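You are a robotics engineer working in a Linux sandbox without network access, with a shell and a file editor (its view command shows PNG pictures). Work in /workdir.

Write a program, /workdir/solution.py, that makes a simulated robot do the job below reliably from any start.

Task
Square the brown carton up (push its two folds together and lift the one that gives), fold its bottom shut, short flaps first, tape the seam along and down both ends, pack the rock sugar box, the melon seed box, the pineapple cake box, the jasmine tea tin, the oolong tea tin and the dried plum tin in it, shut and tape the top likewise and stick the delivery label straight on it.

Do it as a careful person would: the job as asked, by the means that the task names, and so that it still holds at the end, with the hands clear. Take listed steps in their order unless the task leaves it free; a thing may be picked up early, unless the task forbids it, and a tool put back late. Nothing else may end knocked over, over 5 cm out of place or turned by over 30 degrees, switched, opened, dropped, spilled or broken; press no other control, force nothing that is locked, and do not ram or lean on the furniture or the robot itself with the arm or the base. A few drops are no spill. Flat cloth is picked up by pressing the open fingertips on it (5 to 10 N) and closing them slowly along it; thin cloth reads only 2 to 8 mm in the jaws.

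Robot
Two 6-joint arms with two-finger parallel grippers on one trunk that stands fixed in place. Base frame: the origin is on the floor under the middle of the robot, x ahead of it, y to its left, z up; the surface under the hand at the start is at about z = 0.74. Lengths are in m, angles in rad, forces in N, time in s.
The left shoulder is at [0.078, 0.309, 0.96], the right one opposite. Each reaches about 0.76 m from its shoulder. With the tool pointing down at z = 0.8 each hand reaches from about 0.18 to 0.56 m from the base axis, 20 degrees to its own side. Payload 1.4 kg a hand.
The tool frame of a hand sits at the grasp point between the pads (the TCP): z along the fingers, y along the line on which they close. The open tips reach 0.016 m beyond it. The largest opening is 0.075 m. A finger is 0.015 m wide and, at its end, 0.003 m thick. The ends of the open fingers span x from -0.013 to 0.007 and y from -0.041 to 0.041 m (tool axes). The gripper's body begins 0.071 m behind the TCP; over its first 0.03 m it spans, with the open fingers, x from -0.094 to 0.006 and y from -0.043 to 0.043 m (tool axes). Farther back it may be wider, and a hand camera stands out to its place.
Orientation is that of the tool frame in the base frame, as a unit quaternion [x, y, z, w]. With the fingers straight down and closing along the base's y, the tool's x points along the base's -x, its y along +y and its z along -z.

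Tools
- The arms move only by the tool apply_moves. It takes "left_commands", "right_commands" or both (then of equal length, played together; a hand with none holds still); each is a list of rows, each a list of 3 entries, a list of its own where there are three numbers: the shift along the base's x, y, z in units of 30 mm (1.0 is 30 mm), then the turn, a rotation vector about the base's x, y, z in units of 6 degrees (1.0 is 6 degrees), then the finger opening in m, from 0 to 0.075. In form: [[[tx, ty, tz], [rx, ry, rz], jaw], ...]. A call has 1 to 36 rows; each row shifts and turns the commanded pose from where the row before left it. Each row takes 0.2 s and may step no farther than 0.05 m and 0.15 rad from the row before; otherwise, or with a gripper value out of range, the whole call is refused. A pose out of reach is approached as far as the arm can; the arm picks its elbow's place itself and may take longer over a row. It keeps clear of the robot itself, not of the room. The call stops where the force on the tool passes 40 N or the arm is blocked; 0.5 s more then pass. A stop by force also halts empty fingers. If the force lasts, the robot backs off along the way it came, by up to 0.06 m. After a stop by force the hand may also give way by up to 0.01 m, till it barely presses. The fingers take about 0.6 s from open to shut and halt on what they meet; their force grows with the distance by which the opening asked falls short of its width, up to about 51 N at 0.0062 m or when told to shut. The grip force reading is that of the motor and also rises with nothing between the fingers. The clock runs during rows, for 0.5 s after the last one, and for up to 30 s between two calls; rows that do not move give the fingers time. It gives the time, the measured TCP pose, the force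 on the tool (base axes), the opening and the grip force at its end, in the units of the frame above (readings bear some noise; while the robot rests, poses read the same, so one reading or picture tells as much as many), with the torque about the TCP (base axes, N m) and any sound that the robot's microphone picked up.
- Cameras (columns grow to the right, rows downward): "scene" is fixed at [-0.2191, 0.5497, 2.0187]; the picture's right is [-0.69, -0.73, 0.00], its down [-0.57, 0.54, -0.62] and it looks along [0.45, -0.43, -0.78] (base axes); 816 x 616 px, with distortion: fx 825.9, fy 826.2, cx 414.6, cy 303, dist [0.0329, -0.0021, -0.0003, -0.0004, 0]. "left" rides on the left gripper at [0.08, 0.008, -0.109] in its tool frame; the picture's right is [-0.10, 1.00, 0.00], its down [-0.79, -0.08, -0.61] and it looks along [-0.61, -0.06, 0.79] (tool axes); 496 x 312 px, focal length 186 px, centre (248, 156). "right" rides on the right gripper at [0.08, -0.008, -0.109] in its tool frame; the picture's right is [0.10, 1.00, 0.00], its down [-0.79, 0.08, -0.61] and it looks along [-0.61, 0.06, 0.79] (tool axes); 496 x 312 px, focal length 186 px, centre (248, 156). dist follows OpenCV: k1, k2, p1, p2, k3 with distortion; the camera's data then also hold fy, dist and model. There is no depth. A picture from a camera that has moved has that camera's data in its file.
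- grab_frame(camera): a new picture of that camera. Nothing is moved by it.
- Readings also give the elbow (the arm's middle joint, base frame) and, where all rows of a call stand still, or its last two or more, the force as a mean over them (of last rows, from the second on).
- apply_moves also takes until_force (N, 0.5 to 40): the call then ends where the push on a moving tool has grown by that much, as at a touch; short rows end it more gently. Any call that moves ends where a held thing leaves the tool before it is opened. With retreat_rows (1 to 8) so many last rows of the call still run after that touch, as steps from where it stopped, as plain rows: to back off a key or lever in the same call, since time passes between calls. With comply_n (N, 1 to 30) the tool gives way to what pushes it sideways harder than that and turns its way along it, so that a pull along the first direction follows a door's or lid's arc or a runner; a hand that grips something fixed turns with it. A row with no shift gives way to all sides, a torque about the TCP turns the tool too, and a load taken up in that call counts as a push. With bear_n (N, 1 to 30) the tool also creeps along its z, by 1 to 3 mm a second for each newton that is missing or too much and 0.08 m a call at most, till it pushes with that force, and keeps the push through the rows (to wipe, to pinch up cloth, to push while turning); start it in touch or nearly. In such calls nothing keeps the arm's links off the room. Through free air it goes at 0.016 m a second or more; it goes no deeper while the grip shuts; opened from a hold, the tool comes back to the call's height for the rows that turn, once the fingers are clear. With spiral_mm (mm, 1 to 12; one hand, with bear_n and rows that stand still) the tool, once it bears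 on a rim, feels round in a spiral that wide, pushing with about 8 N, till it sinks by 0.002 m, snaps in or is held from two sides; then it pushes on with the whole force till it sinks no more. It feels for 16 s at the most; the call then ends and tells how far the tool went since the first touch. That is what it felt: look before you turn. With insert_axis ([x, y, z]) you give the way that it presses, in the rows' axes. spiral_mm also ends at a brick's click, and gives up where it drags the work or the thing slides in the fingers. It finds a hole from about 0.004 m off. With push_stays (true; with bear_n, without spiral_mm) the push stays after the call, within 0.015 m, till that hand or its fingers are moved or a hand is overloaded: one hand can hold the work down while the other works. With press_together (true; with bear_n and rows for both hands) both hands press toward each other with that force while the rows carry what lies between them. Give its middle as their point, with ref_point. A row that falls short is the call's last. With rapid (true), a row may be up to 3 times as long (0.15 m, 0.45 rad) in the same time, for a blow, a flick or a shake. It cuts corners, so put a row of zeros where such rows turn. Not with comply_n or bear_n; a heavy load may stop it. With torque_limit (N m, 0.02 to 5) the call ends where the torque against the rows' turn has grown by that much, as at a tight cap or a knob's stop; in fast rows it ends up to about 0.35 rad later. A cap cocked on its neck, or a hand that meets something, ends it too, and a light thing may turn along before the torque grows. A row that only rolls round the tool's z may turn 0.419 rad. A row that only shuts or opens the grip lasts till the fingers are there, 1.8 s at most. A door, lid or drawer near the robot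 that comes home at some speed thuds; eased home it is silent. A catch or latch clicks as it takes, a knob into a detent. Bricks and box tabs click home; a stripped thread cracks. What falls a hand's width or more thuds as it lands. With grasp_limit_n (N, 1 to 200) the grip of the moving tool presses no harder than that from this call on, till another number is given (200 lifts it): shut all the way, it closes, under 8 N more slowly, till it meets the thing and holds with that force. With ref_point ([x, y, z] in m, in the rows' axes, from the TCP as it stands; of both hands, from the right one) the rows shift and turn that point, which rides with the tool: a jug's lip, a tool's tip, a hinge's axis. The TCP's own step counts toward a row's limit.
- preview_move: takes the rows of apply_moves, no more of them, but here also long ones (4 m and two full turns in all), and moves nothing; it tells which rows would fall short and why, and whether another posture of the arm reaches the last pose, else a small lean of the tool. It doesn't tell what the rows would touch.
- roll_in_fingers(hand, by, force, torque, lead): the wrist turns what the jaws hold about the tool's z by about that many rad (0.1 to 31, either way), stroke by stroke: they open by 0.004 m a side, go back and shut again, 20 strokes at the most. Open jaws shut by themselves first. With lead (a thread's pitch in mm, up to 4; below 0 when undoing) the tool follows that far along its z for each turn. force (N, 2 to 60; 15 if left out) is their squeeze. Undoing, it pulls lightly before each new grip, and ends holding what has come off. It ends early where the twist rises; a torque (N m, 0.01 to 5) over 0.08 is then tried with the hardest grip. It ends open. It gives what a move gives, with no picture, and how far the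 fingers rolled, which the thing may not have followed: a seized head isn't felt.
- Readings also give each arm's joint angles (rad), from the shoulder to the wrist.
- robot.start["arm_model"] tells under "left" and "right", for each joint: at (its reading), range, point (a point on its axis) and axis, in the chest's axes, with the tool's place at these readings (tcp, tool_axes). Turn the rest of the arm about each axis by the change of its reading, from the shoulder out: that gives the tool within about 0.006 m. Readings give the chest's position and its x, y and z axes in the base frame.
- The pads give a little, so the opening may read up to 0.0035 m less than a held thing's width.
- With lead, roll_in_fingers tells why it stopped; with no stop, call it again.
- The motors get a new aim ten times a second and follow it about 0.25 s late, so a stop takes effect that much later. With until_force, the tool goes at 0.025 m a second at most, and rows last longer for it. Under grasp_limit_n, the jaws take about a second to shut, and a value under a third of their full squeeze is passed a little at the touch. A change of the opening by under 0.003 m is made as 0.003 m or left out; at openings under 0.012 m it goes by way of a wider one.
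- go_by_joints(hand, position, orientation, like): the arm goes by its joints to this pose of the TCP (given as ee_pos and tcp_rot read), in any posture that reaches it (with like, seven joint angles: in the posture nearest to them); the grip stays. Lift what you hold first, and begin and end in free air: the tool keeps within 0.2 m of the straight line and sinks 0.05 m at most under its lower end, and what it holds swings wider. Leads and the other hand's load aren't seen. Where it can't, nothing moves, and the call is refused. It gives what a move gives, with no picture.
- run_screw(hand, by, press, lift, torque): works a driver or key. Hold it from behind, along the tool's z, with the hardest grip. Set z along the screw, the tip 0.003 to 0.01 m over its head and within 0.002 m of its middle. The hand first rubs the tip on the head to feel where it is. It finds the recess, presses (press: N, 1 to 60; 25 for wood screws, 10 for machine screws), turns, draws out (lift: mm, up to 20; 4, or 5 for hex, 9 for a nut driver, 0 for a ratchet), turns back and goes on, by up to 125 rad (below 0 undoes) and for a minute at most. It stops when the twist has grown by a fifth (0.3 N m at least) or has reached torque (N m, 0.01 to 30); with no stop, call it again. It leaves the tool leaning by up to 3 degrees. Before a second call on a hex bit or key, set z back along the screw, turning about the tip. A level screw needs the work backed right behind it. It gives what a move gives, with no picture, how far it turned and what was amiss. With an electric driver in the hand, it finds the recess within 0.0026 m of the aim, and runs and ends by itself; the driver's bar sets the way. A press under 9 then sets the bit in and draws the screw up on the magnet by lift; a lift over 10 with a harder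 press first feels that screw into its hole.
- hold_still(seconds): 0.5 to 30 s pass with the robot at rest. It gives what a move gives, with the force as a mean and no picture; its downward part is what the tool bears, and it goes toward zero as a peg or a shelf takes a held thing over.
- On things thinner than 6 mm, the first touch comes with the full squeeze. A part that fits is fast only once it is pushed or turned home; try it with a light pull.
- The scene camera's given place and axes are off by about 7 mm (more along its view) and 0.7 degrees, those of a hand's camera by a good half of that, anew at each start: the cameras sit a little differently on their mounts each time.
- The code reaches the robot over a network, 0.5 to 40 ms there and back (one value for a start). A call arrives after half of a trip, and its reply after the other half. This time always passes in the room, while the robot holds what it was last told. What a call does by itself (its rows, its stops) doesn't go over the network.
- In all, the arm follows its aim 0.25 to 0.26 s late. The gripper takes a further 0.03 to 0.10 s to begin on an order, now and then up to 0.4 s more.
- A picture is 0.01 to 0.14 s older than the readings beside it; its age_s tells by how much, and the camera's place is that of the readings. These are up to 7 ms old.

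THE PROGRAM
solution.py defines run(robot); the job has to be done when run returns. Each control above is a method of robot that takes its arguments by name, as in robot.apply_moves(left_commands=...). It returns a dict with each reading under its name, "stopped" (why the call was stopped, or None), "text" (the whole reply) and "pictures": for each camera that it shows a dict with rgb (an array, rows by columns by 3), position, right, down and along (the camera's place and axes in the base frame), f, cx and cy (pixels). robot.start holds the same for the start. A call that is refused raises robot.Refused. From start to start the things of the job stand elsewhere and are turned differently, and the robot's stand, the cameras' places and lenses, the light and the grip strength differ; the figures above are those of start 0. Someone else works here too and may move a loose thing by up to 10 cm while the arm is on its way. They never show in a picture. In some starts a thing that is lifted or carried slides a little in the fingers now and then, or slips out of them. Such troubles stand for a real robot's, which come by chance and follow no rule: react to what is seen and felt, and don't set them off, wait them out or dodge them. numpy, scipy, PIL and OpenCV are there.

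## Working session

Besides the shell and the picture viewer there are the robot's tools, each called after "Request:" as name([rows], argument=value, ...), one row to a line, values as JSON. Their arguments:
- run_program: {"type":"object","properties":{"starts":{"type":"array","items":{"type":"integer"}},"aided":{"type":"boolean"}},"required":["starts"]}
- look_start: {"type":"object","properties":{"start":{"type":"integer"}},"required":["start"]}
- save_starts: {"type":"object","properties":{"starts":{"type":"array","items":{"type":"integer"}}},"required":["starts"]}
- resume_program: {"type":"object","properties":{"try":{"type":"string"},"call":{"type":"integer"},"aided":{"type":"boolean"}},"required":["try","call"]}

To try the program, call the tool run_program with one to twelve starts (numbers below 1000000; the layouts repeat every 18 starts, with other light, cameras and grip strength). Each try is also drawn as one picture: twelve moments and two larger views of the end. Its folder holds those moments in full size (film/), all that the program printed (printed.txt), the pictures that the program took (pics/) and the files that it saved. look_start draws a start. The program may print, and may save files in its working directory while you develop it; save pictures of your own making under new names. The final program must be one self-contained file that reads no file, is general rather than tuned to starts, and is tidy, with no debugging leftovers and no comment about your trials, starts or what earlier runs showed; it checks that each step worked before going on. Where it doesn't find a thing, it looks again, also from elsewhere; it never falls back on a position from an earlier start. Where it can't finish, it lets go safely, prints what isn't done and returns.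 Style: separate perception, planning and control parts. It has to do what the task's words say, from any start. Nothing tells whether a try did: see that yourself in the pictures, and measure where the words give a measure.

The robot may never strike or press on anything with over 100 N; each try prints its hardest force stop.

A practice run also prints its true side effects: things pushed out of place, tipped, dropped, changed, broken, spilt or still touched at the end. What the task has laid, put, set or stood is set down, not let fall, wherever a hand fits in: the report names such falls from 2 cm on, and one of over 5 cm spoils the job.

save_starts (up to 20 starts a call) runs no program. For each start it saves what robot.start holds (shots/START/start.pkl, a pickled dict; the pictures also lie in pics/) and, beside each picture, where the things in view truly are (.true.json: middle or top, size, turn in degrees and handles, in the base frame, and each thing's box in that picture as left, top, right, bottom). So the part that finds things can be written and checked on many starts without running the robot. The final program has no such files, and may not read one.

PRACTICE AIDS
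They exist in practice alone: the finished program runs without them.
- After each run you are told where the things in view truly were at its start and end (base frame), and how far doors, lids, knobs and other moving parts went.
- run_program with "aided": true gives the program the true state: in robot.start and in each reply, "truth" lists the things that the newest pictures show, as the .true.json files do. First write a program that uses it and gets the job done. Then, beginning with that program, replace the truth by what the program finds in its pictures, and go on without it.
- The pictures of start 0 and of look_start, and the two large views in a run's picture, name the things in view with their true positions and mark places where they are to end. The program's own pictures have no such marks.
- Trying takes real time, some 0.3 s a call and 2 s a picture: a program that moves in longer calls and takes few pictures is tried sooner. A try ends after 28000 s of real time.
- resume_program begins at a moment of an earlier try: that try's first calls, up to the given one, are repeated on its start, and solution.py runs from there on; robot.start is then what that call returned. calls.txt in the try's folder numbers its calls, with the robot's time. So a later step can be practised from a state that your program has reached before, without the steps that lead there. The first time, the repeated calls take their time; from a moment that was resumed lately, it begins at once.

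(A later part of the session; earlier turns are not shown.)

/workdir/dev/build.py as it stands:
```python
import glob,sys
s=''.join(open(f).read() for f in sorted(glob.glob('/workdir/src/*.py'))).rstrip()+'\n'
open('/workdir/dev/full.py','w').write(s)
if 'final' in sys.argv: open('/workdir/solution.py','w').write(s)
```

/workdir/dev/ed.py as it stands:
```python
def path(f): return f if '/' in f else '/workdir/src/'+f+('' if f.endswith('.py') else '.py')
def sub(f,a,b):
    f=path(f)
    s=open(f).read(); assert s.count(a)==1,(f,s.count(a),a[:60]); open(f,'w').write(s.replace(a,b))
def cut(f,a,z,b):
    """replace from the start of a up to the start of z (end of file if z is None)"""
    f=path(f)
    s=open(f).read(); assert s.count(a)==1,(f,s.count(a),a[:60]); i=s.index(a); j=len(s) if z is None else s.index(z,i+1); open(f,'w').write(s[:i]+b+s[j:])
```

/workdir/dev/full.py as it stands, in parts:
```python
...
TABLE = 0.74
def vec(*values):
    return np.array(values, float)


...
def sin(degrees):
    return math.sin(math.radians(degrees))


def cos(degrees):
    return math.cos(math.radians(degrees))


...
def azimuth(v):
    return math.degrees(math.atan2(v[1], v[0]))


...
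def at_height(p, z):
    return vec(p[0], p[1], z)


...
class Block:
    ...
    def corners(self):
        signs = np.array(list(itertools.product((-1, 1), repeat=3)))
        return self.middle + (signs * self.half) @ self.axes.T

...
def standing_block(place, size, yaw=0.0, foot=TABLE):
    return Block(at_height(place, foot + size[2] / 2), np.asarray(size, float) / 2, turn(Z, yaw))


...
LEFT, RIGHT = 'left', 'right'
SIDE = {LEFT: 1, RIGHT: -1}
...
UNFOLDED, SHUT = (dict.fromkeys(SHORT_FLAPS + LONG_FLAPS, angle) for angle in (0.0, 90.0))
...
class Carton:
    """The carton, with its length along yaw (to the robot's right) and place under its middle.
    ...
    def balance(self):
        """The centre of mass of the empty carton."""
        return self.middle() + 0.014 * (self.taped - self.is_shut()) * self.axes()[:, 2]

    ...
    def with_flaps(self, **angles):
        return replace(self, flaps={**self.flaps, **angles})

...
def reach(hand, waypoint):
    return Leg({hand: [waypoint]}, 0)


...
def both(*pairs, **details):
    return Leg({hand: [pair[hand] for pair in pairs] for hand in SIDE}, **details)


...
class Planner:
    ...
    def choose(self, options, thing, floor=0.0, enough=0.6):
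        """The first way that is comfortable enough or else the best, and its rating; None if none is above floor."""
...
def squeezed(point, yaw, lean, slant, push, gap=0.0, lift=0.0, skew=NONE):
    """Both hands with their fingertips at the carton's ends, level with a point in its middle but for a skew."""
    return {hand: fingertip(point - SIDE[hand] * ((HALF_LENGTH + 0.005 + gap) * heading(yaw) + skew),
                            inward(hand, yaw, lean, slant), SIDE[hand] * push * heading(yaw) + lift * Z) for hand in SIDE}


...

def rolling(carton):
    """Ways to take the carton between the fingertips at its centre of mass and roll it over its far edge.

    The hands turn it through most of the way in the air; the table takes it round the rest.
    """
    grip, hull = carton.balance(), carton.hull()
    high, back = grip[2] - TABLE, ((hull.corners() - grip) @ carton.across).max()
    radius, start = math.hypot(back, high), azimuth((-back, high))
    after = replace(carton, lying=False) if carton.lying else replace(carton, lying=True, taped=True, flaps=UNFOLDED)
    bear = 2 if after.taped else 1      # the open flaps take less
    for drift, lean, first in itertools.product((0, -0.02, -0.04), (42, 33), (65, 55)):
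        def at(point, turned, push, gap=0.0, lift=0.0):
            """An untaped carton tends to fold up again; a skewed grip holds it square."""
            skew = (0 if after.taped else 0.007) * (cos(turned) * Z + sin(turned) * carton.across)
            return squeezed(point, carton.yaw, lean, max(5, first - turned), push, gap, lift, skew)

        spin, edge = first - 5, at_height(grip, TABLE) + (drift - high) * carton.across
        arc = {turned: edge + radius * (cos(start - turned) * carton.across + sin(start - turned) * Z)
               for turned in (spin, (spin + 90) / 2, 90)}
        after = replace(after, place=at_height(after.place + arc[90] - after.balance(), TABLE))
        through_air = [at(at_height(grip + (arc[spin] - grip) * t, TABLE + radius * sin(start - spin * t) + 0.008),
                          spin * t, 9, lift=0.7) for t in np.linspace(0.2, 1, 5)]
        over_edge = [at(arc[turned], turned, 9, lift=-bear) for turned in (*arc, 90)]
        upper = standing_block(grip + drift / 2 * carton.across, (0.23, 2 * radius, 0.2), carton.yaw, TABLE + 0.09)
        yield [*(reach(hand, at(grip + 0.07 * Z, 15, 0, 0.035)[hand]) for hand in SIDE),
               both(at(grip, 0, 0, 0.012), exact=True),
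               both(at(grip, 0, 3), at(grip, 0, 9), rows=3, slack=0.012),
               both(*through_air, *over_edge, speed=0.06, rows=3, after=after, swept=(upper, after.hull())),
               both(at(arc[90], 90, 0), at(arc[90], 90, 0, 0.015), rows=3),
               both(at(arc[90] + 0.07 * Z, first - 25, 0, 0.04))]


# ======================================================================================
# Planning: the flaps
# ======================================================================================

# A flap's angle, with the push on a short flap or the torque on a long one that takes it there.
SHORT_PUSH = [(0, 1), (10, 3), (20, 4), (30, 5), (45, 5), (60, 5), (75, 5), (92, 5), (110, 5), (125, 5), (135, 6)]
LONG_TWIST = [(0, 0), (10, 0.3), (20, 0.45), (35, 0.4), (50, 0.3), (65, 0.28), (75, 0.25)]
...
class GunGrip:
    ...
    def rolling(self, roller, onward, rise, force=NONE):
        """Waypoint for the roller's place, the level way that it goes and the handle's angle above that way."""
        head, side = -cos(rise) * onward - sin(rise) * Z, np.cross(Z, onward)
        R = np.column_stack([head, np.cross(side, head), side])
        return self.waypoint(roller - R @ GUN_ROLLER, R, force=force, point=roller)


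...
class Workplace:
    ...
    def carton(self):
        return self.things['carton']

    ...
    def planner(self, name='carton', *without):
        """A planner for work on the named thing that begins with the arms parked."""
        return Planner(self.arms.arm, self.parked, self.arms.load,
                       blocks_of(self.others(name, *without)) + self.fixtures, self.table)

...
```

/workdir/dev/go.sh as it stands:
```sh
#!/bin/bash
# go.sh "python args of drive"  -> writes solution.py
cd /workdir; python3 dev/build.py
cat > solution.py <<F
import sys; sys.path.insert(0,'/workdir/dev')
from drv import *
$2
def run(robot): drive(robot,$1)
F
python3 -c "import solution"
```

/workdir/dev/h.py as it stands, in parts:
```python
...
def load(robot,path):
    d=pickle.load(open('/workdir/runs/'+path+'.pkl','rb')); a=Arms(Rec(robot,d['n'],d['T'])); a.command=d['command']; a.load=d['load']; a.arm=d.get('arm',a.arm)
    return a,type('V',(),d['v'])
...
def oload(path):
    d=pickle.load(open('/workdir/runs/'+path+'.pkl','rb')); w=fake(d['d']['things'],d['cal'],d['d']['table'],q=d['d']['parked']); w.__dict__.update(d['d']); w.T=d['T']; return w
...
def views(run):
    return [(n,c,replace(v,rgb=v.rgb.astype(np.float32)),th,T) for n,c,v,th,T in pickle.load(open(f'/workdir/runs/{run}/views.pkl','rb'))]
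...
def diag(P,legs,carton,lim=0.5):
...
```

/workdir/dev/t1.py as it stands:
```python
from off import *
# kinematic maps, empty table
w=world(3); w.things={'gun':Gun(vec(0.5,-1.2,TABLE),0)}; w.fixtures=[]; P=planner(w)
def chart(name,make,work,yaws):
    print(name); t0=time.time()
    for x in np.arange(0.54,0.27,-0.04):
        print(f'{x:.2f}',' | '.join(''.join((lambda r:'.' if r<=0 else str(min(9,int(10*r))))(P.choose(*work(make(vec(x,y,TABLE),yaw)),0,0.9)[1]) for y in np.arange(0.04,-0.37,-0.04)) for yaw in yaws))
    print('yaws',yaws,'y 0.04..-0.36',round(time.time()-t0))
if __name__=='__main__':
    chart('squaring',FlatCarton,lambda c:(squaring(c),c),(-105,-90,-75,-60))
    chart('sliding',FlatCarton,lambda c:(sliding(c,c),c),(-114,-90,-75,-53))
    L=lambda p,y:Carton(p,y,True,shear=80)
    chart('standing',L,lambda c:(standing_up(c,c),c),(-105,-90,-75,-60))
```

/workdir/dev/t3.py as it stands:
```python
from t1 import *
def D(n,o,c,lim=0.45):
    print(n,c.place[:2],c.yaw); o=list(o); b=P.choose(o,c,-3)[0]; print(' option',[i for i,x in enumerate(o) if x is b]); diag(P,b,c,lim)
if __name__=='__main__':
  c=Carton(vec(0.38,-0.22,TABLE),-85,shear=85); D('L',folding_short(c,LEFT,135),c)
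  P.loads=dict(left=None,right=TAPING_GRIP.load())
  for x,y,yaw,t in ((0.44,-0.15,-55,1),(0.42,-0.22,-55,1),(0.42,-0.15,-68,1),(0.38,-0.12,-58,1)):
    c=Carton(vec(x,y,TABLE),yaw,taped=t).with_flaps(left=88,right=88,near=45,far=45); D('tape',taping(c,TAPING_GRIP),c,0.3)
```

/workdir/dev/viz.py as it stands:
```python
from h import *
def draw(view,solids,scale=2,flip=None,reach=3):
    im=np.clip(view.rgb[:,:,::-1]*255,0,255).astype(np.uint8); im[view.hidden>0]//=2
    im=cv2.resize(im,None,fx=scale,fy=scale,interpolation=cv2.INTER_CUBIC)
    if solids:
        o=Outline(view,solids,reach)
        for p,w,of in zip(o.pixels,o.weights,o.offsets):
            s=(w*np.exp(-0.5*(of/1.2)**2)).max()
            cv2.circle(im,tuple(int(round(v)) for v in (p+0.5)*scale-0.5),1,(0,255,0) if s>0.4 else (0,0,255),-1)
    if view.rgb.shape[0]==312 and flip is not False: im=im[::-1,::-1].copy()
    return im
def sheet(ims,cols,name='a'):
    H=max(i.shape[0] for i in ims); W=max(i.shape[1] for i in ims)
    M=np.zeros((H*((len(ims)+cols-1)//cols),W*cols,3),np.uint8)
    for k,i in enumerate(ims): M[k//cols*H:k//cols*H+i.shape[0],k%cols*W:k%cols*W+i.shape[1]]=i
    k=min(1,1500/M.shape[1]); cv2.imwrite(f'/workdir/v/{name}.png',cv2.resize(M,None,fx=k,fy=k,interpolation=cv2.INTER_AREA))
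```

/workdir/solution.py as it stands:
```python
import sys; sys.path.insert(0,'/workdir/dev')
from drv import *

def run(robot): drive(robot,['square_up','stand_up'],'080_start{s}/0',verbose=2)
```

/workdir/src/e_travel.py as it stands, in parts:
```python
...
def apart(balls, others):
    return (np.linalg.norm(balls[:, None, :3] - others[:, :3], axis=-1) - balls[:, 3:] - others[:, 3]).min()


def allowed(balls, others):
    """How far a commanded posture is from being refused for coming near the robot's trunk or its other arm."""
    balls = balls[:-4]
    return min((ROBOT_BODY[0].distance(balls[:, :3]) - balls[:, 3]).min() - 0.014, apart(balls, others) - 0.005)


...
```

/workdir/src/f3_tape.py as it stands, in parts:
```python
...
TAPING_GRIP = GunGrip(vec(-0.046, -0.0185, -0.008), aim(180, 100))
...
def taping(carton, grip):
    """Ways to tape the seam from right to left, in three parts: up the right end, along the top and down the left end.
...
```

```bash
cd /workdir/dev; export OMP_NUM_THREADS=1; cat ../src/f3_tape.py; python3 - <<'E'
from h import *
w=oload('068_start0/fold_long_flaps'); c=w.carton; print(c)
P=w.planner('carton','gun'); P.loads={LEFT:None,RIGHT:TAPING_GRIP.load()}
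for c in (c,replace(c,place=vec(.44,-.14,TABLE),yaw=-46)):
  o=list(taping(c,TAPING_GRIP)); b,r=P.choose(o,c,-3); print(r,[i for i,x in enumerate(o) if x is b]); diag(P,b,c,0.6)
E
```

```text
# ======================================================================================
# Planning: the tape gun
# ======================================================================================

GUN_WEIGHT, GUN_BALANCE = 4.3, vec(0.03, 0.005, 0)
GUN_BALLS = np.array([[*(GUN_ROLL + 0.026 * heading(a)), 0.03] for a in range(0, 360, 60)]
                     + [[u, -0.0185, 0, 0.016] for u in (-0.14, -0.115, -0.09)]
                     + [[0.105, -0.02, 0, 0.029], [0.128, -0.037, 0, 0.026]])
ROLLER_RADIUS, HANDLE_WIDTH = 0.011, (0.015, 0.026)


@dataclass
class GunGrip:
    """How the right hand holds the gun: the pose of the tool in the gun's frame."""
    p: np.ndarray
    R: np.ndarray

    def load(self):
        return Load(GUN_WEIGHT, (GUN_BALANCE - self.p) @ self.R,
                    np.column_stack([(GUN_BALLS[:, :3] - self.p) @ self.R, GUN_BALLS[:, 3]]))

    def waypoint(self, p, R, **details):
        """The hand's waypoint for a pose of the gun."""
        return Waypoint(p + R @ self.p, R @ self.R, **details)

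    def gun_pose(self, p, R):
        return p - R @ self.R.T @ self.p, R @ self.R.T

    def rolling(self, roller, onward, rise, force=NONE):
        """Waypoint for the roller's place, the level way that it goes and the handle's angle above that way."""
        head, side = -cos(rise) * onward - sin(rise) * Z, np.cross(Z, onward)
        R = np.column_stack([head, np.cross(side, head), side])
        return self.waypoint(roller - R @ GUN_ROLLER, R, force=force, point=roller)


# For taping, the hand's camera has to be on the side of the gun's head.
TAPING_GRIP = GunGrip(vec(-0.046, -0.0185, -0.008), aim(180, 100))


def taking_gun(gun):
    """Ways to grip the gun for taping; the jaws may turn it a little as they shut."""
    for spin in (0, 6, 12):
        grasp = TAPING_GRIP.waypoint(*gun.pose(), jaw=0.06)
        after = replace(gun, yaw=gun.yaw + spin, place=at_height(grasp.p + turn(Z, spin) @ (gun.place - grasp.p), TABLE))
        grasp = riding(grasp, gun, after)
        yield [reach(RIGHT, grasp.shifted(0.085 * Z)), move(RIGHT, grasp.shifted(0.012 * Z), exact=True),
               move(RIGHT, grasp, speed=0.03, exact=True),
               move(RIGHT, replace(grasp, jaw=0), rows=5, width=HANDLE_WIDTH, after=after)]


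def nudging_gun(gun, goal):
    """Ways to slide the gun over the table by its handle."""
    way = between(gun, goal)
    for pitch, hold in ((60, -0.058), (46, -0.055), (75, -0.085)):
        grasp = GunGrip(vec(hold, GUN_HANDLE[1], 0), aim(0, pitch)).waypoint(*gun.pose(), jaw=0.05)
        end = riding(grasp, gun, goal)
        yield [reach(RIGHT, grasp.shifted(0.08 * Z)), move(RIGHT, grasp, exact=True),
               move(RIGHT, replace(grasp, jaw=0), rows=4, width=HANDLE_WIDTH),
               move(RIGHT, *(replace(riding(grasp, gun, g), jaw=0, force=Z) for g in way), speed=0.05, rows=2, exact=True,
                    after=goal, swept=blocks_of(way[1:])),
               release(RIGHT, end), move(RIGHT, end.shifted(0.08 * Z))]


def gun_staging(planner, gun):
    """The nearest place of the gun in which it can be gripped for taping."""
    places = [replace(gun, place=gun.place + vec(x, y, 0), yaw=gun.yaw + spin) for spin in range(0, 91, 10)
              for x in np.arange(-0.12, 0.07, 0.03) for y in np.arange(-0.06, 0.1, 0.03)]
    places.sort(key=lambda place: norm(place.place - gun.place) + 0.002 * (place.yaw - gun.yaw))
    for enough in (0.4, 0.15):
        for place in places:
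            if planner.choose(taking_gun(place), place, enough)[0] and (place is places[0] or (
                    planner.table.room_at(place.place)[0] > 0.06 and planner.choose(nudging_gun(gun, place), gun, enough)[0])):
                return gun if place is places[0] else place
    raise Trouble('no way to take the tape gun')


def taping(carton, grip):
    """Ways to tape the seam from right to left, in three parts: up the right end, along the top and down the left end.

    The left hand holds the flaps shut and steadies the carton; each part ends with the tape still whole.
    """
    top, onward = carton.top() + 0.0008 * Z, -carton.along
    end = HALF_LENGTH + BOARD / 2 + ROLLER_RADIUS
    shut = carton.with_flaps(**SHUT)

    def roller(x, z, rise, forward=0.0, down=0.0):
        return grip.rolling(top + x * onward + z * Z, onward, rise, forward * onward - down * Z)

    for steady, swing, low in itertools.product((GRIPPING_PITCH, 40), (50, 35), (30, 38)):
        def flaps(z, push, jaw=0.05, against=0.0):
            pitch = GRIPPING_PITCH - np.interp(z, [0.02, 0.09], [0, 18])
            return fingertip(top + 0.05 * onward + z * Z, aim(carton.yaw, pitch), -push * Z - against * onward, jaw)

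        def edge(push, up=0.0):
            return pressing(top + 0.064 * carton.across + 0.02 * onward + up * Z, aim(carton.yaw - swing, 42), push)

        def brace(push, up=0.0, against=0.0):
            spot = pressing(top + 0.038 * carton.across + 0.03 * onward + up * Z, aim(carton.yaw - swing, steady - 200 * up), push)
            return replace(spot, force=spot.force + against * onward)

        firm = steady == GRIPPING_PITCH
        closing = [flaps(0.005, 0), flaps(0.005, 6)] if carton.is_shut() else [
            flaps(0.035, 3, 0.065, 0.4), flaps(0.02, 8, 0.05, 1)]
        yield [
            reach(RIGHT, roller(-end - 0.035, 0.03, 100)), move(RIGHT, roller(-end - 0.02, -0.05, 100), exact=True),
            reach(LEFT, flaps(0.09, 0, OPEN)),
            move(LEFT, flaps(0.047, 0, OPEN), *closing, flaps(0.005, 12), rows=4, slack=0.018, after=shut),
            both(*({LEFT: flaps(0.005, 12, 0.05, max(0, push - 2.5)), RIGHT: roller(-end, z, 100, push)} for z, push in (
                (-0.05, 0), (-0.05, 6), (-0.05, 6), (-0.032, 6), (-0.014, 6), (0.003, 6), (0.003, 1))), rows=4, sound='rip'),
            move(RIGHT, roller(-end, 0.026, 95), roller(-0.1, 0.023, 90), roller(-0.1, ROLLER_RADIUS, 85, 0, 7),
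                 *(roller(x, ROLLER_RADIUS, 80, 1, 7) for x in (-0.075, -0.05)), rows=4, sound='rip'),
            move(LEFT, flaps(0.007, 0), flaps(0.05, 0).shifted(0.03 * onward), rows=3),
            move(LEFT, edge(0, 0.04), edge(0), edge(7), rows=4),
            move(RIGHT, *(roller(x, ROLLER_RADIUS, 75, 1, 7) for x in (-0.025, 0, 0.025, 0.05, 0.075)),
                 roller(0.1, ROLLER_RADIUS, 60, 1, 7), rows=4, sound='rip'),
            move(RIGHT, roller(0.108, 0.014, 43, 0, 1), roller(end + 0.013, 0.014, low), roller(end + 0.013, -0.01, low), rows=4),
            move(LEFT, edge(0), edge(0, 0.02), brace(0, 0.02), brace(0), brace(12), rows=3),
            both(*({LEFT: brace(12, 0, (1 + 1.5 * firm) * push / 5), RIGHT: roller(end, z, low, -push * (1 + 0.25 * firm))}
                   for z, push in ((-0.01, 2), (-0.01, 4.6), (-0.028, 4.6), (-0.046, 4.6), (-0.062, 4.6))), rows=4, sound='rip'),
            move(RIGHT, *(roller(end, -0.062, rise, -4) for rise in (44, 50, 55, 60)), rows=4),
            both({LEFT: brace(12), RIGHT: roller(end + 0.025, -0.055, 52)}, rows=4),
            move(LEFT, brace(0), brace(0, 0.04).shifted(0.025 * carton.across), rows=3)]


Carton(place=array([ 0.421, -0.172,  0.74 ]), yaw=np.float64(-51.64212318823694), lying=False, taped=False, shear=np.float64(88.93778977741026), flaps={'left': np.float64(85.11744585411007), 'right': np.float64(86.44923664085717), 'near': np.float64(39.21841350098964), 'far': np.float64(49.29326712512752)})
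-0.2255320282281 [4]
 leg 7 leftq -0.23 #0 q [ 37.  64.  13.  76.  48. -58.] aim [ 37.  64.  13.  76.  48. -58.]
 leg 9 rightc 0.20 #1 other arm ((41), (43))
 leg 10 leftq 0.06 #1 q [ 37.  62.  23.  70.  48. -58.] aim [ 37.  62.  23.  70.  48. -58.]
 leg 10 leftc 0.43 #1 other arm ((43), (41))
 leg 13 lefta -0.09 #0 allowed; apart 0.004
-0.12608163956138507 [4]
 leg 7 leftq 0.40 #0 q [ 33.  51.  38.  63.  48. -56.] aim [ 33.  51.  38.  63.  48. -56.]
 leg 13 lefta -0.13 #0 allowed; apart 0.003
```

```bash
cd /workdir && python3 - <<'E'
import sys; sys.path.insert(0,'dev')
from ed import *
sub('e_travel','apart(balls, others) - 0.005)','apart(balls, others) + 0.008)')
E
dev/go.sh "['square_up','stand_up'],'080_start{s}/0',verbose=2"; cd dev; export OMP_NUM_THREADS=1; timeout 200 python3 dry.py 064_start0/survey
```

```text
Traceback (most recent call last):
  File "/workdir/dev/dry.py", line 42, in <module>
    else: play(sys.argv[1],sys.argv[2:])
          ~~~~^^^^^^^^^^^^^^^^^^^^^^^^^^
  File "/workdir/dev/dry.py", line 34, in play
    for s in steps or ALL: n,*x=s.split(); getattr(w,n)(*x)
                                           ~~~~~~~~~~~~^^^^
  File "/workdir/dev/full.py", line 2659, in put_gun_home
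    gun, home = self.find('gun', RIGHT), self.gun_home
                                         ^^^^^^^^^^^^^
AttributeError: 'Job' object has no attribute 'gun_home'
```

Request:
resume_program(try="080_start20", call=33, aided=true)

```text
start 20: the program ran to its end; ended at 256 s after 59 calls; force stops 0; side effects: none; picture: runs/085_start20/film.png
truly, at the start (base frame, m): brown carton middle [0.414, -0.255, 0.742], turned -70.0 degrees; rock sugar box middle [0.398, 0.015, 0.758], turned 84.0 degrees; brown carton inside top [0.372, -0.271, 0.818], turned -70.0 degrees; melon seed box middle [0.569, -0.056, 0.759], turned -124.0 degrees; pineapple cake box middle [0.7, -0.083, 0.755], turned -158.0 degrees; jasmine tea tin middle [0.486, 0.099, 0.76], turned -179.0 degrees; oolong tea tin middle [0.661, 0.047, 0.76], turned 134.0 degrees; dried plum tin middle [0.457, -0.059, 0.757], turned 82.0 degrees; delivery label middle [0.649, -0.212, 0.815], turned -95.0 degrees; brown carton left bottom flap middle [0.322, -0.252, 0.748], turned to 0.0 degrees (shut 90.0, open 0.0); brown carton front bottom flap middle [0.331, -0.286, 0.742], turned to 0.0 degrees (shut 90.0, open 0.0); brown carton left wall middle [0.402, -0.223, 0.748], turned to 2.0 degrees (shut 90.0, open 0.0); brown carton left top flap middle [0.482, -0.193, 0.748], turned to 0.0 degrees (shut 90.0, open 0.0); brown carton back bottom flap middle [0.383, -0.427, 0.751], turned to 0.0 degrees (shut 90.0, open 0.0); brown carton front top flap middle [0.497, -0.225, 0.742], turned to 0.0 degrees (shut 90.0, open 0.0); brown carton back wall middle [0.466, -0.396, 0.751], turned to 178.0 degrees (shut 90.0, open 0.0)
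truly, at the end (base frame, m): brown carton middle [0.382, -0.199, 0.742], turned -82.0 degrees; rock sugar box middle [0.398, 0.015, 0.758], turned 84.0 degrees; melon seed box middle [0.569, -0.056, 0.759], turned -124.0 degrees; pineapple cake box middle [0.7, -0.083, 0.755], turned -158.0 degrees; jasmine tea tin middle [0.486, 0.099, 0.76], turned -179.0 degrees; oolong tea tin middle [0.661, 0.047, 0.76], turned 134.0 degrees; dried plum tin middle [0.459, -0.048, 0.757], turned 90.0 degrees; delivery label middle [0.649, -0.212, 0.815], turned -95.0 degrees; brown carton back bottom flap middle [0.296, -0.227, 0.895], turned to 0.0 degrees (shut 90.0, open 0.0); brown carton right bottom flap middle [0.315, -0.329, 0.818], turned to 0.0 degrees (shut 90.0, open 0.0); brown carton back wall middle [0.384, -0.214, 0.895], turned to 96.0 degrees (shut 90.0, open 0.0); brown carton right wall middle [0.399, -0.317, 0.818], turned to 84.0 degrees (shut 90.0, open 0.0)
truly, parts that move: brown carton left bottom flap turns from 90 (shut) to 0 (open) degrees: 0 at the start, 0 to 0 on the way, 0 at the end; brown carton front bottom flap turns from 90 (shut) to 0 (open) degrees: 0 at the start, 0 to 0.3 on the way, 0.3 at the end; brown carton left wall turns from 90 (shut) to 0 (open) degrees: 2 at the start, 2 to 135 on the way, 84 at the end; brown carton left top flap turns from 90 (shut) to 0 (open) degrees: 0 at the start, 0 to 0.8 on the way, 0.8 at the end; brown carton back bottom flap turns from 90 (shut) to 0 (open) degrees: 0 at the start, 0 to 0 on the way, 0 at the end; brown carton front top flap turns from 90 (shut) to 0 (open) degrees: 0 at the start, 0 to 0.1 on the way, 0.1 at the end; brown carton back wall turns from 90 (shut) to 0 (open) degrees: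 178 at the start, 45 to 178 on the way, 96 at the end; brown carton back top flap turns from 90 (shut) to 0 (open) degrees: 0 at the start, 0 to 0 on the way, 0 at the end
[ 387 -282  744] y-102 t1 sh2 B 0 -1 0 0 T 0 -1 0 0 l e[ 9 -1  3] F[ 0 -3 -4] r e[-4 -4  1] F[-2  1 -6]
   5 [ 385 -281  742] y-102 t0 sh2 B 0 -1 0 0 T 0 -1 0 0 l e[ 1  3 -5] F[-2  2  1] r e[-1  1 -4] F[ 0 -1  1]
   saw [ 381 -277  740] y-101 sh0  | true [ 385 -281  742] y-102 t0 sh2 B 0 -1 0 0 T 0 -0 0 0
   2 [ 385 -281  742] y-102 t0 sh2 B 0 -1 0 0 T 0 -0 0 0 l e[-1 -1 -2] F[0 0 0] r e[0 0 0] F[0 0 0]
   3 [ 385 -281  742] y-102 t0 sh72 B 0 -1 0 0 T 0 -0 0 0 l e[-4  0  2] F[-1 -4 -6] r e[-4 -3 -1] F[  1   6 -10]
   4 [ 385 -281  742] y-102 t0 sh25 B 0 -1 0 0 T 0 -0 0 0 l e[-3  0  2] F[ 0 -3 -5] r e[0 2 0] F[ 1 -1 -1]
   5 [ 385 -281  742] y-102 t0 sh25 B 0 -1 0 0 T 0 -0 0 0 r e[1 2 1] F[ 0 -2  0]
   6 [ 385 -281  742] y-102 t0 sh20 B 0 -1 0 0 T 0 -0 0 0 r e[ 2 -2  4] F[ 0  0 -1]
   7 [ 385 -281  742] y-102 t0 sh95 B 0 -1 0 0 T 0 -0 0 0 l e[-3  1  1] F[ 0 -1 -3] r e[ 0 -4  0] F[  0   3 -11]
   8 [ 385 -281  742] y-102 t0 sh94 B 0 -1 0 0 T 0 -0 0 0 l e[-1  0 -5] F[1 0 0]
   9 [ 385 -281  742] y-102 t0 sh135 B 0 -1 0 0 T 0 -0 0 0 r e[-4 -4  3] F[  1   3 -12]
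   10 [ 385 -281  742] y-102 t0 sh92 B 0 -1 0 0 T 0 -0 0 0 r e[-1  2 -1] F[ 1 -1  0]
   saw [ 377 -278  742] y-101 sh92 -1 -3 -4 -3 | true [ 385 -281  742] y-102 t0 sh92 B 0 0 0 0 T 0 -0 0 0
square_up square_up call 68 cpu 14 [ 385 -281  742] y-102 t0 sh92 B 0 0 0 0 T 0 -0 0 0
   2 [ 385 -281  742] y-102 t0 sh87 B 0 0 0 0 T 0 -0 0 0 l e[-2 -6  9] F[ 0 -4  0] r e[1 2 0] F[0 4 1]
   3 [ 385 -281  742] y-102 t0 sh89 B 0 0 0 0 T 0 -0 0 0 l e[ 1 -9  7] F[-1 -3 -1] r e[ 0  0 -1] F[0 4 0]
   4 [ 385 -281  742] y-102 t0 sh89 B 0 0 0 0 T 0 -0 0 0 l e[-2 -2 -5] F[ 0 -1  1] r e[-2  3 -5] F[0 0 0]
   saw [ 391 -207  742] y-89 sh90 1 -4 -4 -3 | true [ 385 -281  742] y-102 t0 sh90 B 0 0 0 0 T 0 -0 0 0
   2 [ 385 -281  742] y-102 t0 sh90 B 0 0 0 0 T 0 -0 0 0 l e[0 0 1] F[-1  0  0] r e[ 1  0 -1] F[ 1 -1  0]
   3 [ 385 -281  742] y-102 t0 sh90 B 0 0 0 0 T 0 -0 0 0 l e[-3 -6  9] F[ 1 -8  0] r e[-2  5  0] F[0 8 0]
   4 [ 385 -281  742] y-102 t0 sh80 B 0 0 0 0 T 0 -0 0 0 l e[-12  -6   1] F[ 2 -8  0] r e[2 5 0] F[0 7 1]
   5 [ 385 -281  742] y-102 t0 sh84 B 0 0 0 0 T 1 -0 0 0 l e[-3 -1 -4] F[ 0  0 -1] r e[0 2 0] F[ 1 -1  0]
   6 [ 385 -281  742] y-102 t0 sh84 B 0 0 0 0 T 1 -0 0 0 l e[ 0 -1 -1] F[0 0 0] r e[ 1  2 -2] F[0 1 0]
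   saw [ 378 -196  742] y-82 sh84 -1 -2 -4 -2 | true [ 382 -199  742] y-82 t0 sh84 B 0 0 0 0 T 1 -0 0 0
TROUBLE in stand_up the carton has not rolled | roll:2562 < stand_up:2567 call 92 recovered at []
```

```bash
cd /workdir; tail -26 runs/085_start20/calls.txt | tr '\n' ';'; ls runs/085_start20/film; python3 dev/sv.py 085_start20 3 18 19 20 21 22 23; cat dev/sv.py
```

```text
67 191.5 s grab_frame;68 196.9 s apply_moves;69 201.6 s apply_moves;70 204.8 s apply_moves;71 206.7 s apply_moves;72 209.2 s apply_moves;73 211.1 s apply_moves;74 215.1 s apply_moves;75 218.1 s apply_moves;76 218.1 s grab_frame;77 218.1 s grab_frame;78 223.2 s apply_moves;79 227.1 s apply_moves;80 230.4 s apply_moves;81 232.0 s apply_moves;82 232.7 s apply_moves;83 233.4 s apply_moves;84 235.1 s apply_moves;85 242.8 s apply_moves;86 244.6 s apply_moves;87 246.3 s apply_moves;88 249.8 s apply_moves;89 251.8 s apply_moves;90 251.8 s grab_frame;91 251.8 s grab_frame;92 256.1 s apply_moves;00_73s.png
01_100s.png
02_115s.png
03_115s.png
04_132s.png
05_148s.png
06_181s.png
07_192s.png
08_215s.png
09_218s.png
10_243s.png
11_256s.png
"""sheet of a run's views: sv.py RUN cols [indices]"""
from viz import *
V=views(sys.argv[1]); idx=[int(i) for i in sys.argv[3:]] or range(len(V))
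ims=[]
for i in idx:
    n,c,v,th,T=V[i]; im=np.clip(v.rgb[:,:,::-1]*255,0,255).astype(np.uint8)
    im=im[::-1,::-1].copy() if c!='scene' else cv2.resize(im[100:500,90:726],(496,312),interpolation=cv2.INTER_AREA)
    cv2.putText(im,f'{i} {n} {c}',(3,14),0,0.45,(0,255,255)); ims.append(im)
sheet(ims,int(sys.argv[2])); print(len(V))Traceback (most recent call last):
  File "/workdir/dev/sv.py", line 6, in <module>
    n,c,v,th,T=V[i]; im=np.clip(v.rgb[:,:,::-1]*255,0,255).astype(np.uint8)
               ~^^^
IndexError: list index out of range
```

View /workdir/runs/085_start20/film.png

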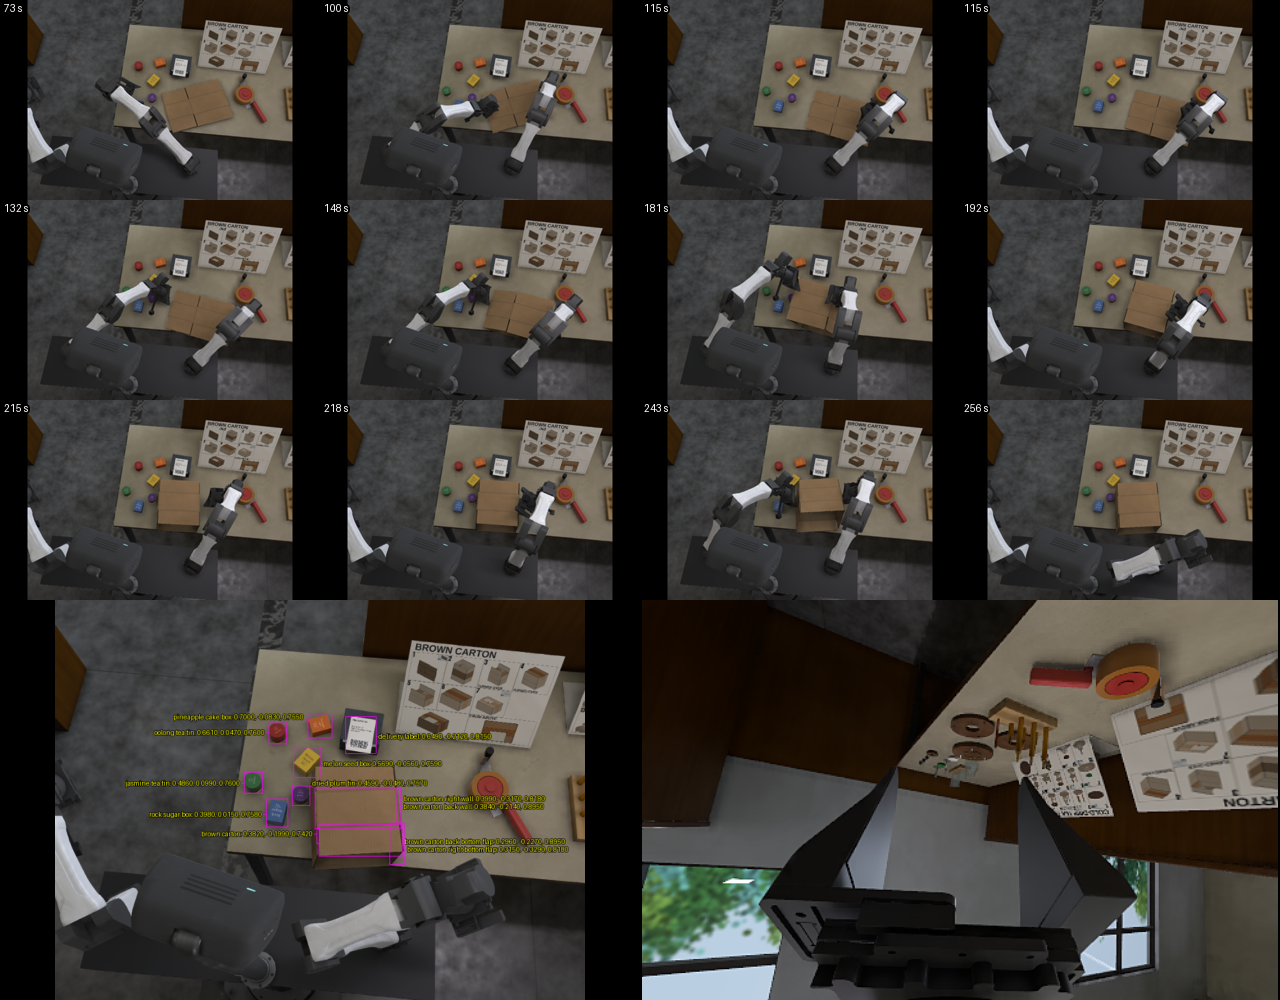

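```bash
cd /workdir; python3 - <<'E'
import cv2,numpy as np
a=[cv2.imread(f'runs/085_start20/film/{n}.png') for n in ('09_218s','10_243s','11_256s')]
print(a[0].shape)
s=a[0].shape[1]/816
cv2.imwrite('v/a.png',np.hstack([cv2.resize(x[int(190*s):int(440*s),int(310*s):int(560*s)],(480,480),interpolation=cv2.INTER_CUBIC) for x in a]))
E
cd dev; python3 - <<'E'
from h import *
V=views('085_start20')
w=oload('085_start20/trouble'); c=V[-1][3]['carton']; print(c)
c=replace(w.carton,place=vec(.391,-.207,TABLE),yaw=-89,shear=90); o=list(rolling(c)); b,r=w.planner().choose(o,c); print(r,[i for i,x in enumerate(o) if x is b])
for n,cam,v,th,T in V: print(n,cam,{k[13:]:t['centre'] for k,t in T.items() if 'wall' in k and 'centre' in t})
E
```

```text
(400, 640, 3)
Carton(place=array([ 0.391, -0.208,  0.74 ]), yaw=np.float64(-89.43744277184354), lying=False, taped=False, shear=np.float64(89.8172627478695), flaps={'left': np.float64(0.8011442801905829), 'right': np.float64(-4.099439556539165), 'near': np.float64(-3.6280797886372445), 'far': np.float64(-2.7629696666254975)})
0.6513689986149352 [7]
42 right {'left wall': [0.393, -0.247, 0.748], 'back wall': [0.355, -0.428, 0.751], 'right wall': [0.348, -0.462, 0.744]}
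43 scene {'left wall': [0.393, -0.247, 0.748], 'back wall': [0.355, -0.428, 0.751], 'right wall': [0.348, -0.462, 0.744]}
66 right {'left wall': [0.403, -0.167, 0.819], 'back wall': [0.382, -0.273, 0.895], 'right wall': [0.359, -0.386, 0.819]}
67 scene {'left wall': [0.403, -0.167, 0.819], 'back wall': [0.382, -0.273, 0.895], 'right wall': [0.359, -0.386, 0.819]}
76 right {'left wall': [0.393, -0.099, 0.819], 'back wall': [0.395, -0.211, 0.895], 'right wall': [0.396, -0.322, 0.819]}
77 scene {'left wall': [0.393, -0.099, 0.819], 'back wall': [0.395, -0.211, 0.895], 'right wall': [0.396, -0.322, 0.819]}
90 right {'left wall': [0.367, -0.096, 0.818], 'back wall': [0.384, -0.214, 0.895], 'right wall': [0.399, -0.317, 0.818]}
91 scene {'left wall': [0.367, -0.096, 0.818], 'back wall': [0.384, -0.214, 0.895], 'right wall': [0.399, -0.317, 0.818]}
```

View /workdir/v/a.png

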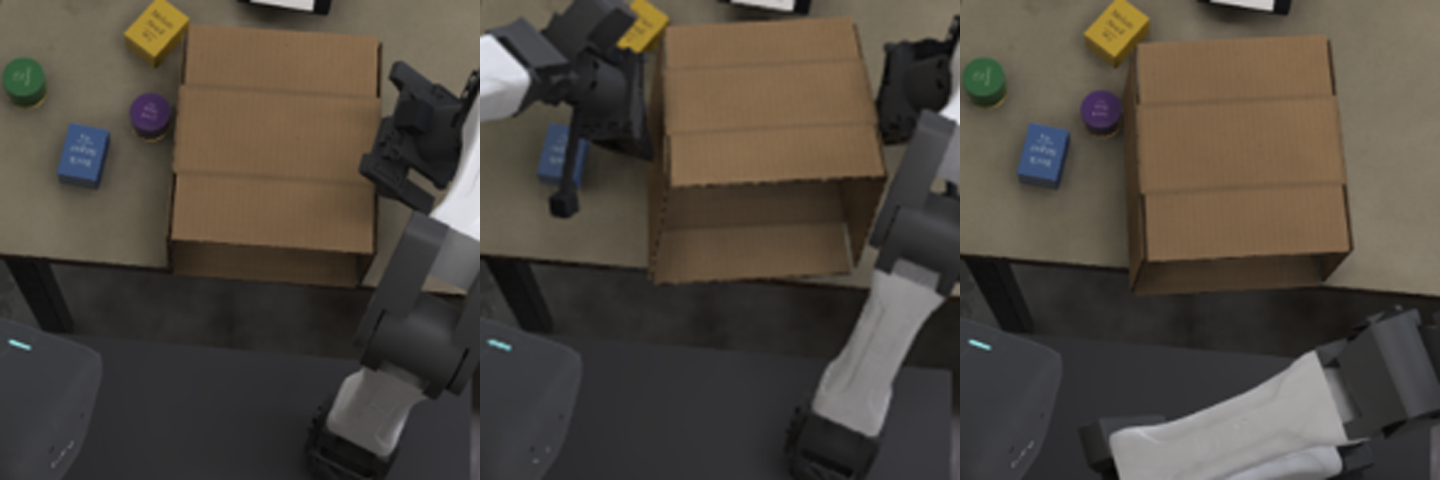

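```bash
cd /workdir && python3 - <<'E'
import sys; sys.path.insert(0,'dev')
from ed import *
cut('f1_carton','def rolling',None,'''def rolling(carton):
    """Ways to take the carton between the fingertips at its centre of mass and roll it over its far edge.

    The hands lift it and turn it through most of the way in the air; the table takes it round the rest.
    """
    grip, hull = carton.balance() - 0.005 * carton.across, carton.hull()
    high, back = grip[2] - TABLE, ((hull.corners() - grip) @ carton.across).max()
    radius, start = math.hypot(back, high), azimuth((-back, high))
    after = replace(carton, lying=False) if carton.lying else replace(carton, lying=True, taped=True, flaps=UNFOLDED)
    bear = 2 if after.taped else 1.5    # the open flaps take less
    for first, drift, lean in itertools.product((65, 55), (0, -0.02, -0.04), (42, 33)):
        def at(point, turned, push, gap=0.0, lift=0.0):
            """An untaped carton tends to fold up again; a skewed grip holds it square."""
            skew = (0 if after.taped else 0.007) * (cos(turned) * Z + sin(turned) * carton.across)
            return squeezed(point, carton.yaw, lean, max(5, first - turned), push, gap, lift, skew)

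        def arc(turned):
            edge = at_height(grip, TABLE) + (drift - high) * carton.across
            return edge + radius * (cos(start - turned) * carton.across + sin(start - turned) * Z)

        def in_air(share):
            height = radius * max(sin(start - spin * share - ahead) for ahead in (-10, 5, 20)) + 0.01
            return at(at_height(grip + (arc(lands) - grip) * share, TABLE + height), spin * share, 9, lift=0.8)

        spin, lands, end = first - 5, first - 13, arc(90)
        after = replace(after, place=at_height(after.place + end - after.balance() + 0.005 * Z, TABLE))
        over_edge = [at(arc(turned) - 0.003 * Z, max(spin, turned), 9, lift=-bear) for turned in (lands, (lands + 90) / 2, 90, 90)]
        upper = standing_block(grip + drift / 2 * carton.across, (0.23, 2 * radius, 0.2), carton.yaw, TABLE + 0.09)
        yield [*(reach(hand, at(grip + 0.07 * Z, 15, 0, 0.035)[hand]) for hand in SIDE),
               both(at(grip, 0, 0, 0.012), exact=True),
               both(at(grip, 0, 3), at(grip, 0, 9), rows=3, slack=0.012),
               both(*map(in_air, np.linspace(0, 1, 6)), *over_edge, speed=0.06, rows=3, after=after,
                    swept=(upper, after.hull()), comfort=first / 20 - 2.45),
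               both(at(end, 90, 0), at(end, 90, 0, 0.015), rows=3),
               both(at(end + 0.07 * Z, first - 25, 0, 0.04))]


''')
sub('f1_carton','''at_height(after.place + end - after.balance() + 0.005 * Z, TABLE)''','''at_height(after.place + end - after.balance(), TABLE)''')
sub('f1_carton','''comfort=first / 20 - 2.45)''','''comfort=(spin - (start - 90) + 16) / 30)''')
E
python3 dev/build.py; cd dev; export OMP_NUM_THREADS=1; python3 - <<'E'
from t3 import *
chart('rolling',lambda p,y:Carton(p,y,True,shear=90),lambda c:(rolling(c),c),(-110,-100,-90,-80))
chart('rolling2',lambda p,y:Carton(p,y).with_flaps(**SHUT),lambda c:(rolling(c),c),(-110,-100,-90,-80))
chart('rolling3',lambda p,y:Carton(p,y,True,True),lambda c:(rolling(c),c),(-110,-100,-90,-80))
E
for s in 19 20 21 22 23 24 25 26 27; do python3 dry.py 080_start$s/0 square_up stand_up; done
```

```text
rolling
0.54 ........... | 555540..... | 5555554.... | 3332.......
0.50 3442....... | 55555552... | 555555551.. | 5555540....
0.46 5532243.... | 555555554.. | 555555552.. | 34555530...
0.42 522....31.. | 5222555551. | 545555552.. | 22255540...
0.38 ........... | 22.....0220 | 222225542.. | .2222221...
0.34 ........... | ........... | ........... | ...........
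0.30 ........... | ........... | ........... | ...........
yaws (-110, -100, -90, -80) y 0.04..-0.36 27
rolling2
0.54 ........... | 998751..... | 99999970... | 899863.....
0.50 76530...... | 99999993... | 999999982.. | 99999840...
0.46 9997884.... | 9999999970. | 9999999851. | 99999952...
0.42 974224330.. | 9978999993. | 9999999841. | 79999963...
0.38 ........... | 7401....132 | 8889999841. | 047777630..
0.34 ..........0 | .........12 | .2......0.. | ...........
0.30 ........... | ........... | ........... | ...........
yaws (-110, -100, -90, -80) y 0.04..-0.36 24
rolling3
0.54 ........... | 9999962.... | 99999994... | 9999972....
0.50 977751..... | 987899981.. | 999999987.. | 78999974...
0.46 77755773... | 7777799964. | 8889999775. | 777898752..
0.42 55......... | 76556777652 | 77777787751 | 567797763..
0.38 ..........1 | .........66 | 56553422452 | ...........
0.34 ..........3 | .........32 | ........... | ...........
0.30 ........... | ........... | ........... | ...........
yaws (-110, -100, -90, -80) y 0.04..-0.36 31
080_start19/0 move carton@.38,-.23,-113=1.0; square carton up@.39,-.19,-101=.5; move carton@.40,-.12,-101=1.0; roll carton@.39,-.13,-88=.5 | n 4 cpu 6
080_start20/0 move carton@.44,-.32,-70=1.0; square carton up@.36,-.34,-101=.5; move carton@.37,-.27,-101=.6; roll carton@.39,-.21,-88=.5 | n 4 cpu 14
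080_start21/0 move carton@.41,-.32,-82=1.0; square carton up@.41,-.33,-96=.5; roll carton@.41,-.26,-96=.5 | n 3 cpu 6
080_start22/0 move carton@.50,-.36,-68=1.0; square carton up@.39,-.36,-101=.4; roll carton@.40,-.29,-101=.5 | n 3 cpu 8
080_start23/0 move carton@.43,-.30,-97=1.0; square carton up@.38,-.31,-96=.5; roll carton@.38,-.24,-96=.5 | n 3 cpu 8
080_start24/0 move carton@.47,-.28,-71=1.0; square carton up@.41,-.25,-96=.4; roll carton@.41,-.18,-96=.5 | n 3 cpu 3
080_start25/0 move carton@.44,-.31,-53=1.0; square carton up@.39,-.31,-96=.5; roll carton@.40,-.24,-96=.5 | n 3 cpu 7
080_start26/0 move carton@.48,-.34,-75=.8; square carton up@.39,-.36,-96=.3; move carton@.40,-.29,-96=.9; roll carton@.39,-.25,-93=.5 | n 4 cpu 15
080_start27/0 move carton@.43,-.28,-92=.9; square carton up@.38,-.28,-96=.6; roll carton@.38,-.21,-96=.5 | n 3 cpu 4
```

```bash
cd /workdir; dev/go.sh "[exp],'080_start{s}/2',verbose=0" "
def exp(w,a):
    w.manoeuvre(folding_short(w.carton,RIGHT,135),'r'); w.inspect(); c=w.carton
    o=list(folding_short(c,LEFT,135)); legs,_=w.planner().choose(o,c); print([i for i,x in enumerate(o) if x is legs],c)
    save(w,'pre'); print('pre',a.robot.n); w.perform(legs[:6]); M=turn(Z,c.yaw)
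    g=lambda n:a.robot.T['brown carton '+n]['now']
    for k,x in enumerate(legs[6].chains[LEFT]):
        a.follow(0.08,4,left=[x])
        print(SHORT_PUSH[k],g('left wall'),g('left bottom flap'),g('front bottom flap'),g('back bottom flap'),f'e{((a.pose(LEFT)[0]-x.p)@M*1e3).round()} F{(a.force(LEFT)@M).round()} R{(a.force(RIGHT)@M).round()}')
        if k==8:
            for cam in (SCENE,LEFT,RIGHT): w.eyes.look(cam)
"
```

```text
(no output)
```

Request:
resume_program(try="080_start23", call=79, aided=true)

```text
start 23: the program ran to its end; ended at 276 s after 38 calls; force stops 0; side effects: tea carton left bottom is still touched; tea carton front bottom is still touched; picture: runs/086_start23/film.png
truly, at the start (base frame, m): brown carton middle [0.442, -0.226, 0.742], turned -98.0 degrees; rock sugar box middle [0.34, 0.131, 0.758], turned 131.0 degrees; brown carton inside top [0.398, -0.22, 0.818], turned -98.0 degrees; melon seed box middle [0.671, 0.105, 0.759], turned 12.0 degrees; pineapple cake box middle [0.577, -0.005, 0.755], turned -168.0 degrees; jasmine tea tin middle [0.458, 0.103, 0.76], turned -96.0 degrees; oolong tea tin middle [0.459, -0.027, 0.76], turned 47.0 degrees; dried plum tin middle [0.367, 0.01, 0.757], turned -178.0 degrees; delivery label middle [0.679, -0.152, 0.815], turned -82.0 degrees; brown carton left bottom flap middle [0.363, -0.18, 0.748], turned to 0.0 degrees (shut 90.0, open 0.0); brown carton front bottom flap middle [0.354, -0.214, 0.742], turned to 0.0 degrees (shut 90.0, open 0.0); brown carton back bottom flap middle [0.333, -0.362, 0.751], turned to 0.0 degrees (shut 90.0, open 0.0); brown carton left wall middle [0.447, -0.191, 0.748], turned to 2.0 degrees (shut 90.0, open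 0.0); brown carton back wall middle [0.421, -0.375, 0.751], turned to 178.0 degrees (shut 90.0, open 0.0); brown carton left top flap middle [0.531, -0.203, 0.748], turned to 0.0 degrees (shut 90.0, open 0.0); brown carton front top flap middle [0.53, -0.239, 0.742], turned to 0.0 degrees (shut 90.0, open 0.0)
truly, at the end (base frame, m): brown carton middle [0.315, -0.209, 0.866], turned -87.0 degrees; rock sugar box middle [0.34, 0.131, 0.758], turned 131.0 degrees; brown carton inside top [0.391, -0.205, 0.911], turned -87.0 degrees; melon seed box middle [0.671, 0.105, 0.759], turned 12.0 degrees; pineapple cake box middle [0.577, -0.005, 0.755], turned -168.0 degrees; jasmine tea tin middle [0.458, 0.103, 0.76], turned -96.0 degrees; oolong tea tin middle [0.459, -0.027, 0.76], turned 47.0 degrees; dried plum tin middle [0.367, 0.01, 0.757], turned -178.0 degrees; delivery label middle [0.679, -0.152, 0.815], turned -82.0 degrees; brown carton left bottom flap middle [0.387, -0.133, 0.919], turned to 81.0 degrees (shut 90.0, open 0.0); brown carton front bottom flap middle [0.313, -0.209, 0.955], turned to -2.4 degrees (shut 90.0, open 0.0); brown carton left wall middle [0.386, -0.095, 0.866], turned to 88.4 degrees (shut 90.0, open 0.0); brown carton right bottom flap middle [0.396, -0.281, 0.918], turned to 82.2 degrees (shut 90.0, open 0.0); brown carton right wall middle [0.397, -0.319, 0.866], turned to 88.4 degrees (shut 90.0, open 0.0); brown carton back bottom flap middle [0.468, -0.205, 0.955], turned to 0.0 degrees (shut 90.0, open 0.0); brown carton back wall middle [0.468, -0.205, 0.867], turned to 91.6 degrees (shut 90.0, open 0.0)
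truly, parts that move: brown carton left bottom flap turns from 90 (shut) to 0 (open) degrees: 0 at the start, 0 to 84.7 on the way, 81 at the end; brown carton front bottom flap turns from 90 (shut) to 0 (open) degrees: 0 at the start, -2.5 to 0.5 on the way, -2.4 at the end; brown carton back bottom flap turns from 90 (shut) to 0 (open) degrees: 0 at the start, 0 to 0 on the way, 0 at the end; brown carton left wall turns from 90 (shut) to 0 (open) degrees: 2 at the start, 2 to 135 on the way, 88.4 at the end; brown carton back wall turns from 90 (shut) to 0 (open) degrees: 178 at the start, 45 to 178 on the way, 91.6 at the end; brown carton left top flap turns from 90 (shut) to 0 (open) degrees: 0 at the start, 0 to 0 on the way, -0 at the end; brown carton front top flap turns from 90 (shut) to 0 (open) degrees: 0 at the start, -0.4 to 1.2 on the way, -0.3 at the end; brown carton back top flap turns from 90 (shut) to 0 (open) degrees: 0 at the start, 0 to 0.8 on the way, 0.8 at the end
[11] Carton(place=array([ 0.389, -0.208,  0.74 ]), yaw=np.float64(-85.47357100300991), lying=False, taped=False, shear=np.float64(87.59775572547734), flaps={'left': np.float64(-2.9267436674420164), 'right': np.float64(82.29334203699203), 'near': np.float64(-2.3764835384840173), 'far': np.float64(-1.2438220743746184)})
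pre 97
(0, 1) 87.4 -0.0 -2.0 0.0 e[ 2. -1.  1.] F[2. 2. 1.] R[-0. -1. -5.]
(10, 3) 87.4 6.5 -2.1 0.0 e[ 2. -3.  2.] F[ 1. -1.  1.] R[-1. -0. -5.]
(20, 4) 87.4 12.5 -2.1 0.0 e[-1. -0. -2.] F[ 4.  1. -1.] R[-2. -0. -4.]
(30, 5) 87.4 19.4 -2.1 0.0 e[-5.  1. -6.] F[ 3.  1. -3.] R[-2. -1. -5.]
(45, 5) 87.4 34.3 -2.1 0.0 e[-8. -0. -7.] F[ 5.  0. -2.] R[-2. -1. -4.]
(60, 5) 87.8 52.1 -2.3 0.0 e[-7. -9. -8.] F[ 4.  1. -3.] R[-2. -0. -5.]
(75, 5) 88.3 69.5 -2.4 0.0 e[-10. -16.  -7.] F[ 5.  3. -3.] R[-1. -2. -4.]
(92, 5) 88.4 82.7 -2.4 0.0 e[-12. -15.   1.] F[ 3.  2. -5.] R[ 1. -1. -5.]
(110, 5) 88.4 84.7 -2.4 0.0 e[-13. -13.  17.] F[  1.   1. -11.] R[ 0. -0. -4.]
(125, 5) 88.4 83.0 -2.5 0.0 e[ -7. -12.  33.] F[ -1.   2. -16.] R[ 0. -1. -5.]
(135, 6) 88.4 81.1 -2.4 0.0 e[ -2. -11.  42.] F[ -3.   1. -19.] R[ 1.  1. -5.]
exp  call 117 cpu 2 [ 315 -209  866] y-87 t90 sh88 B 81 82 -2 0 T -0 -0 -0 1
DONE recovered at []
```

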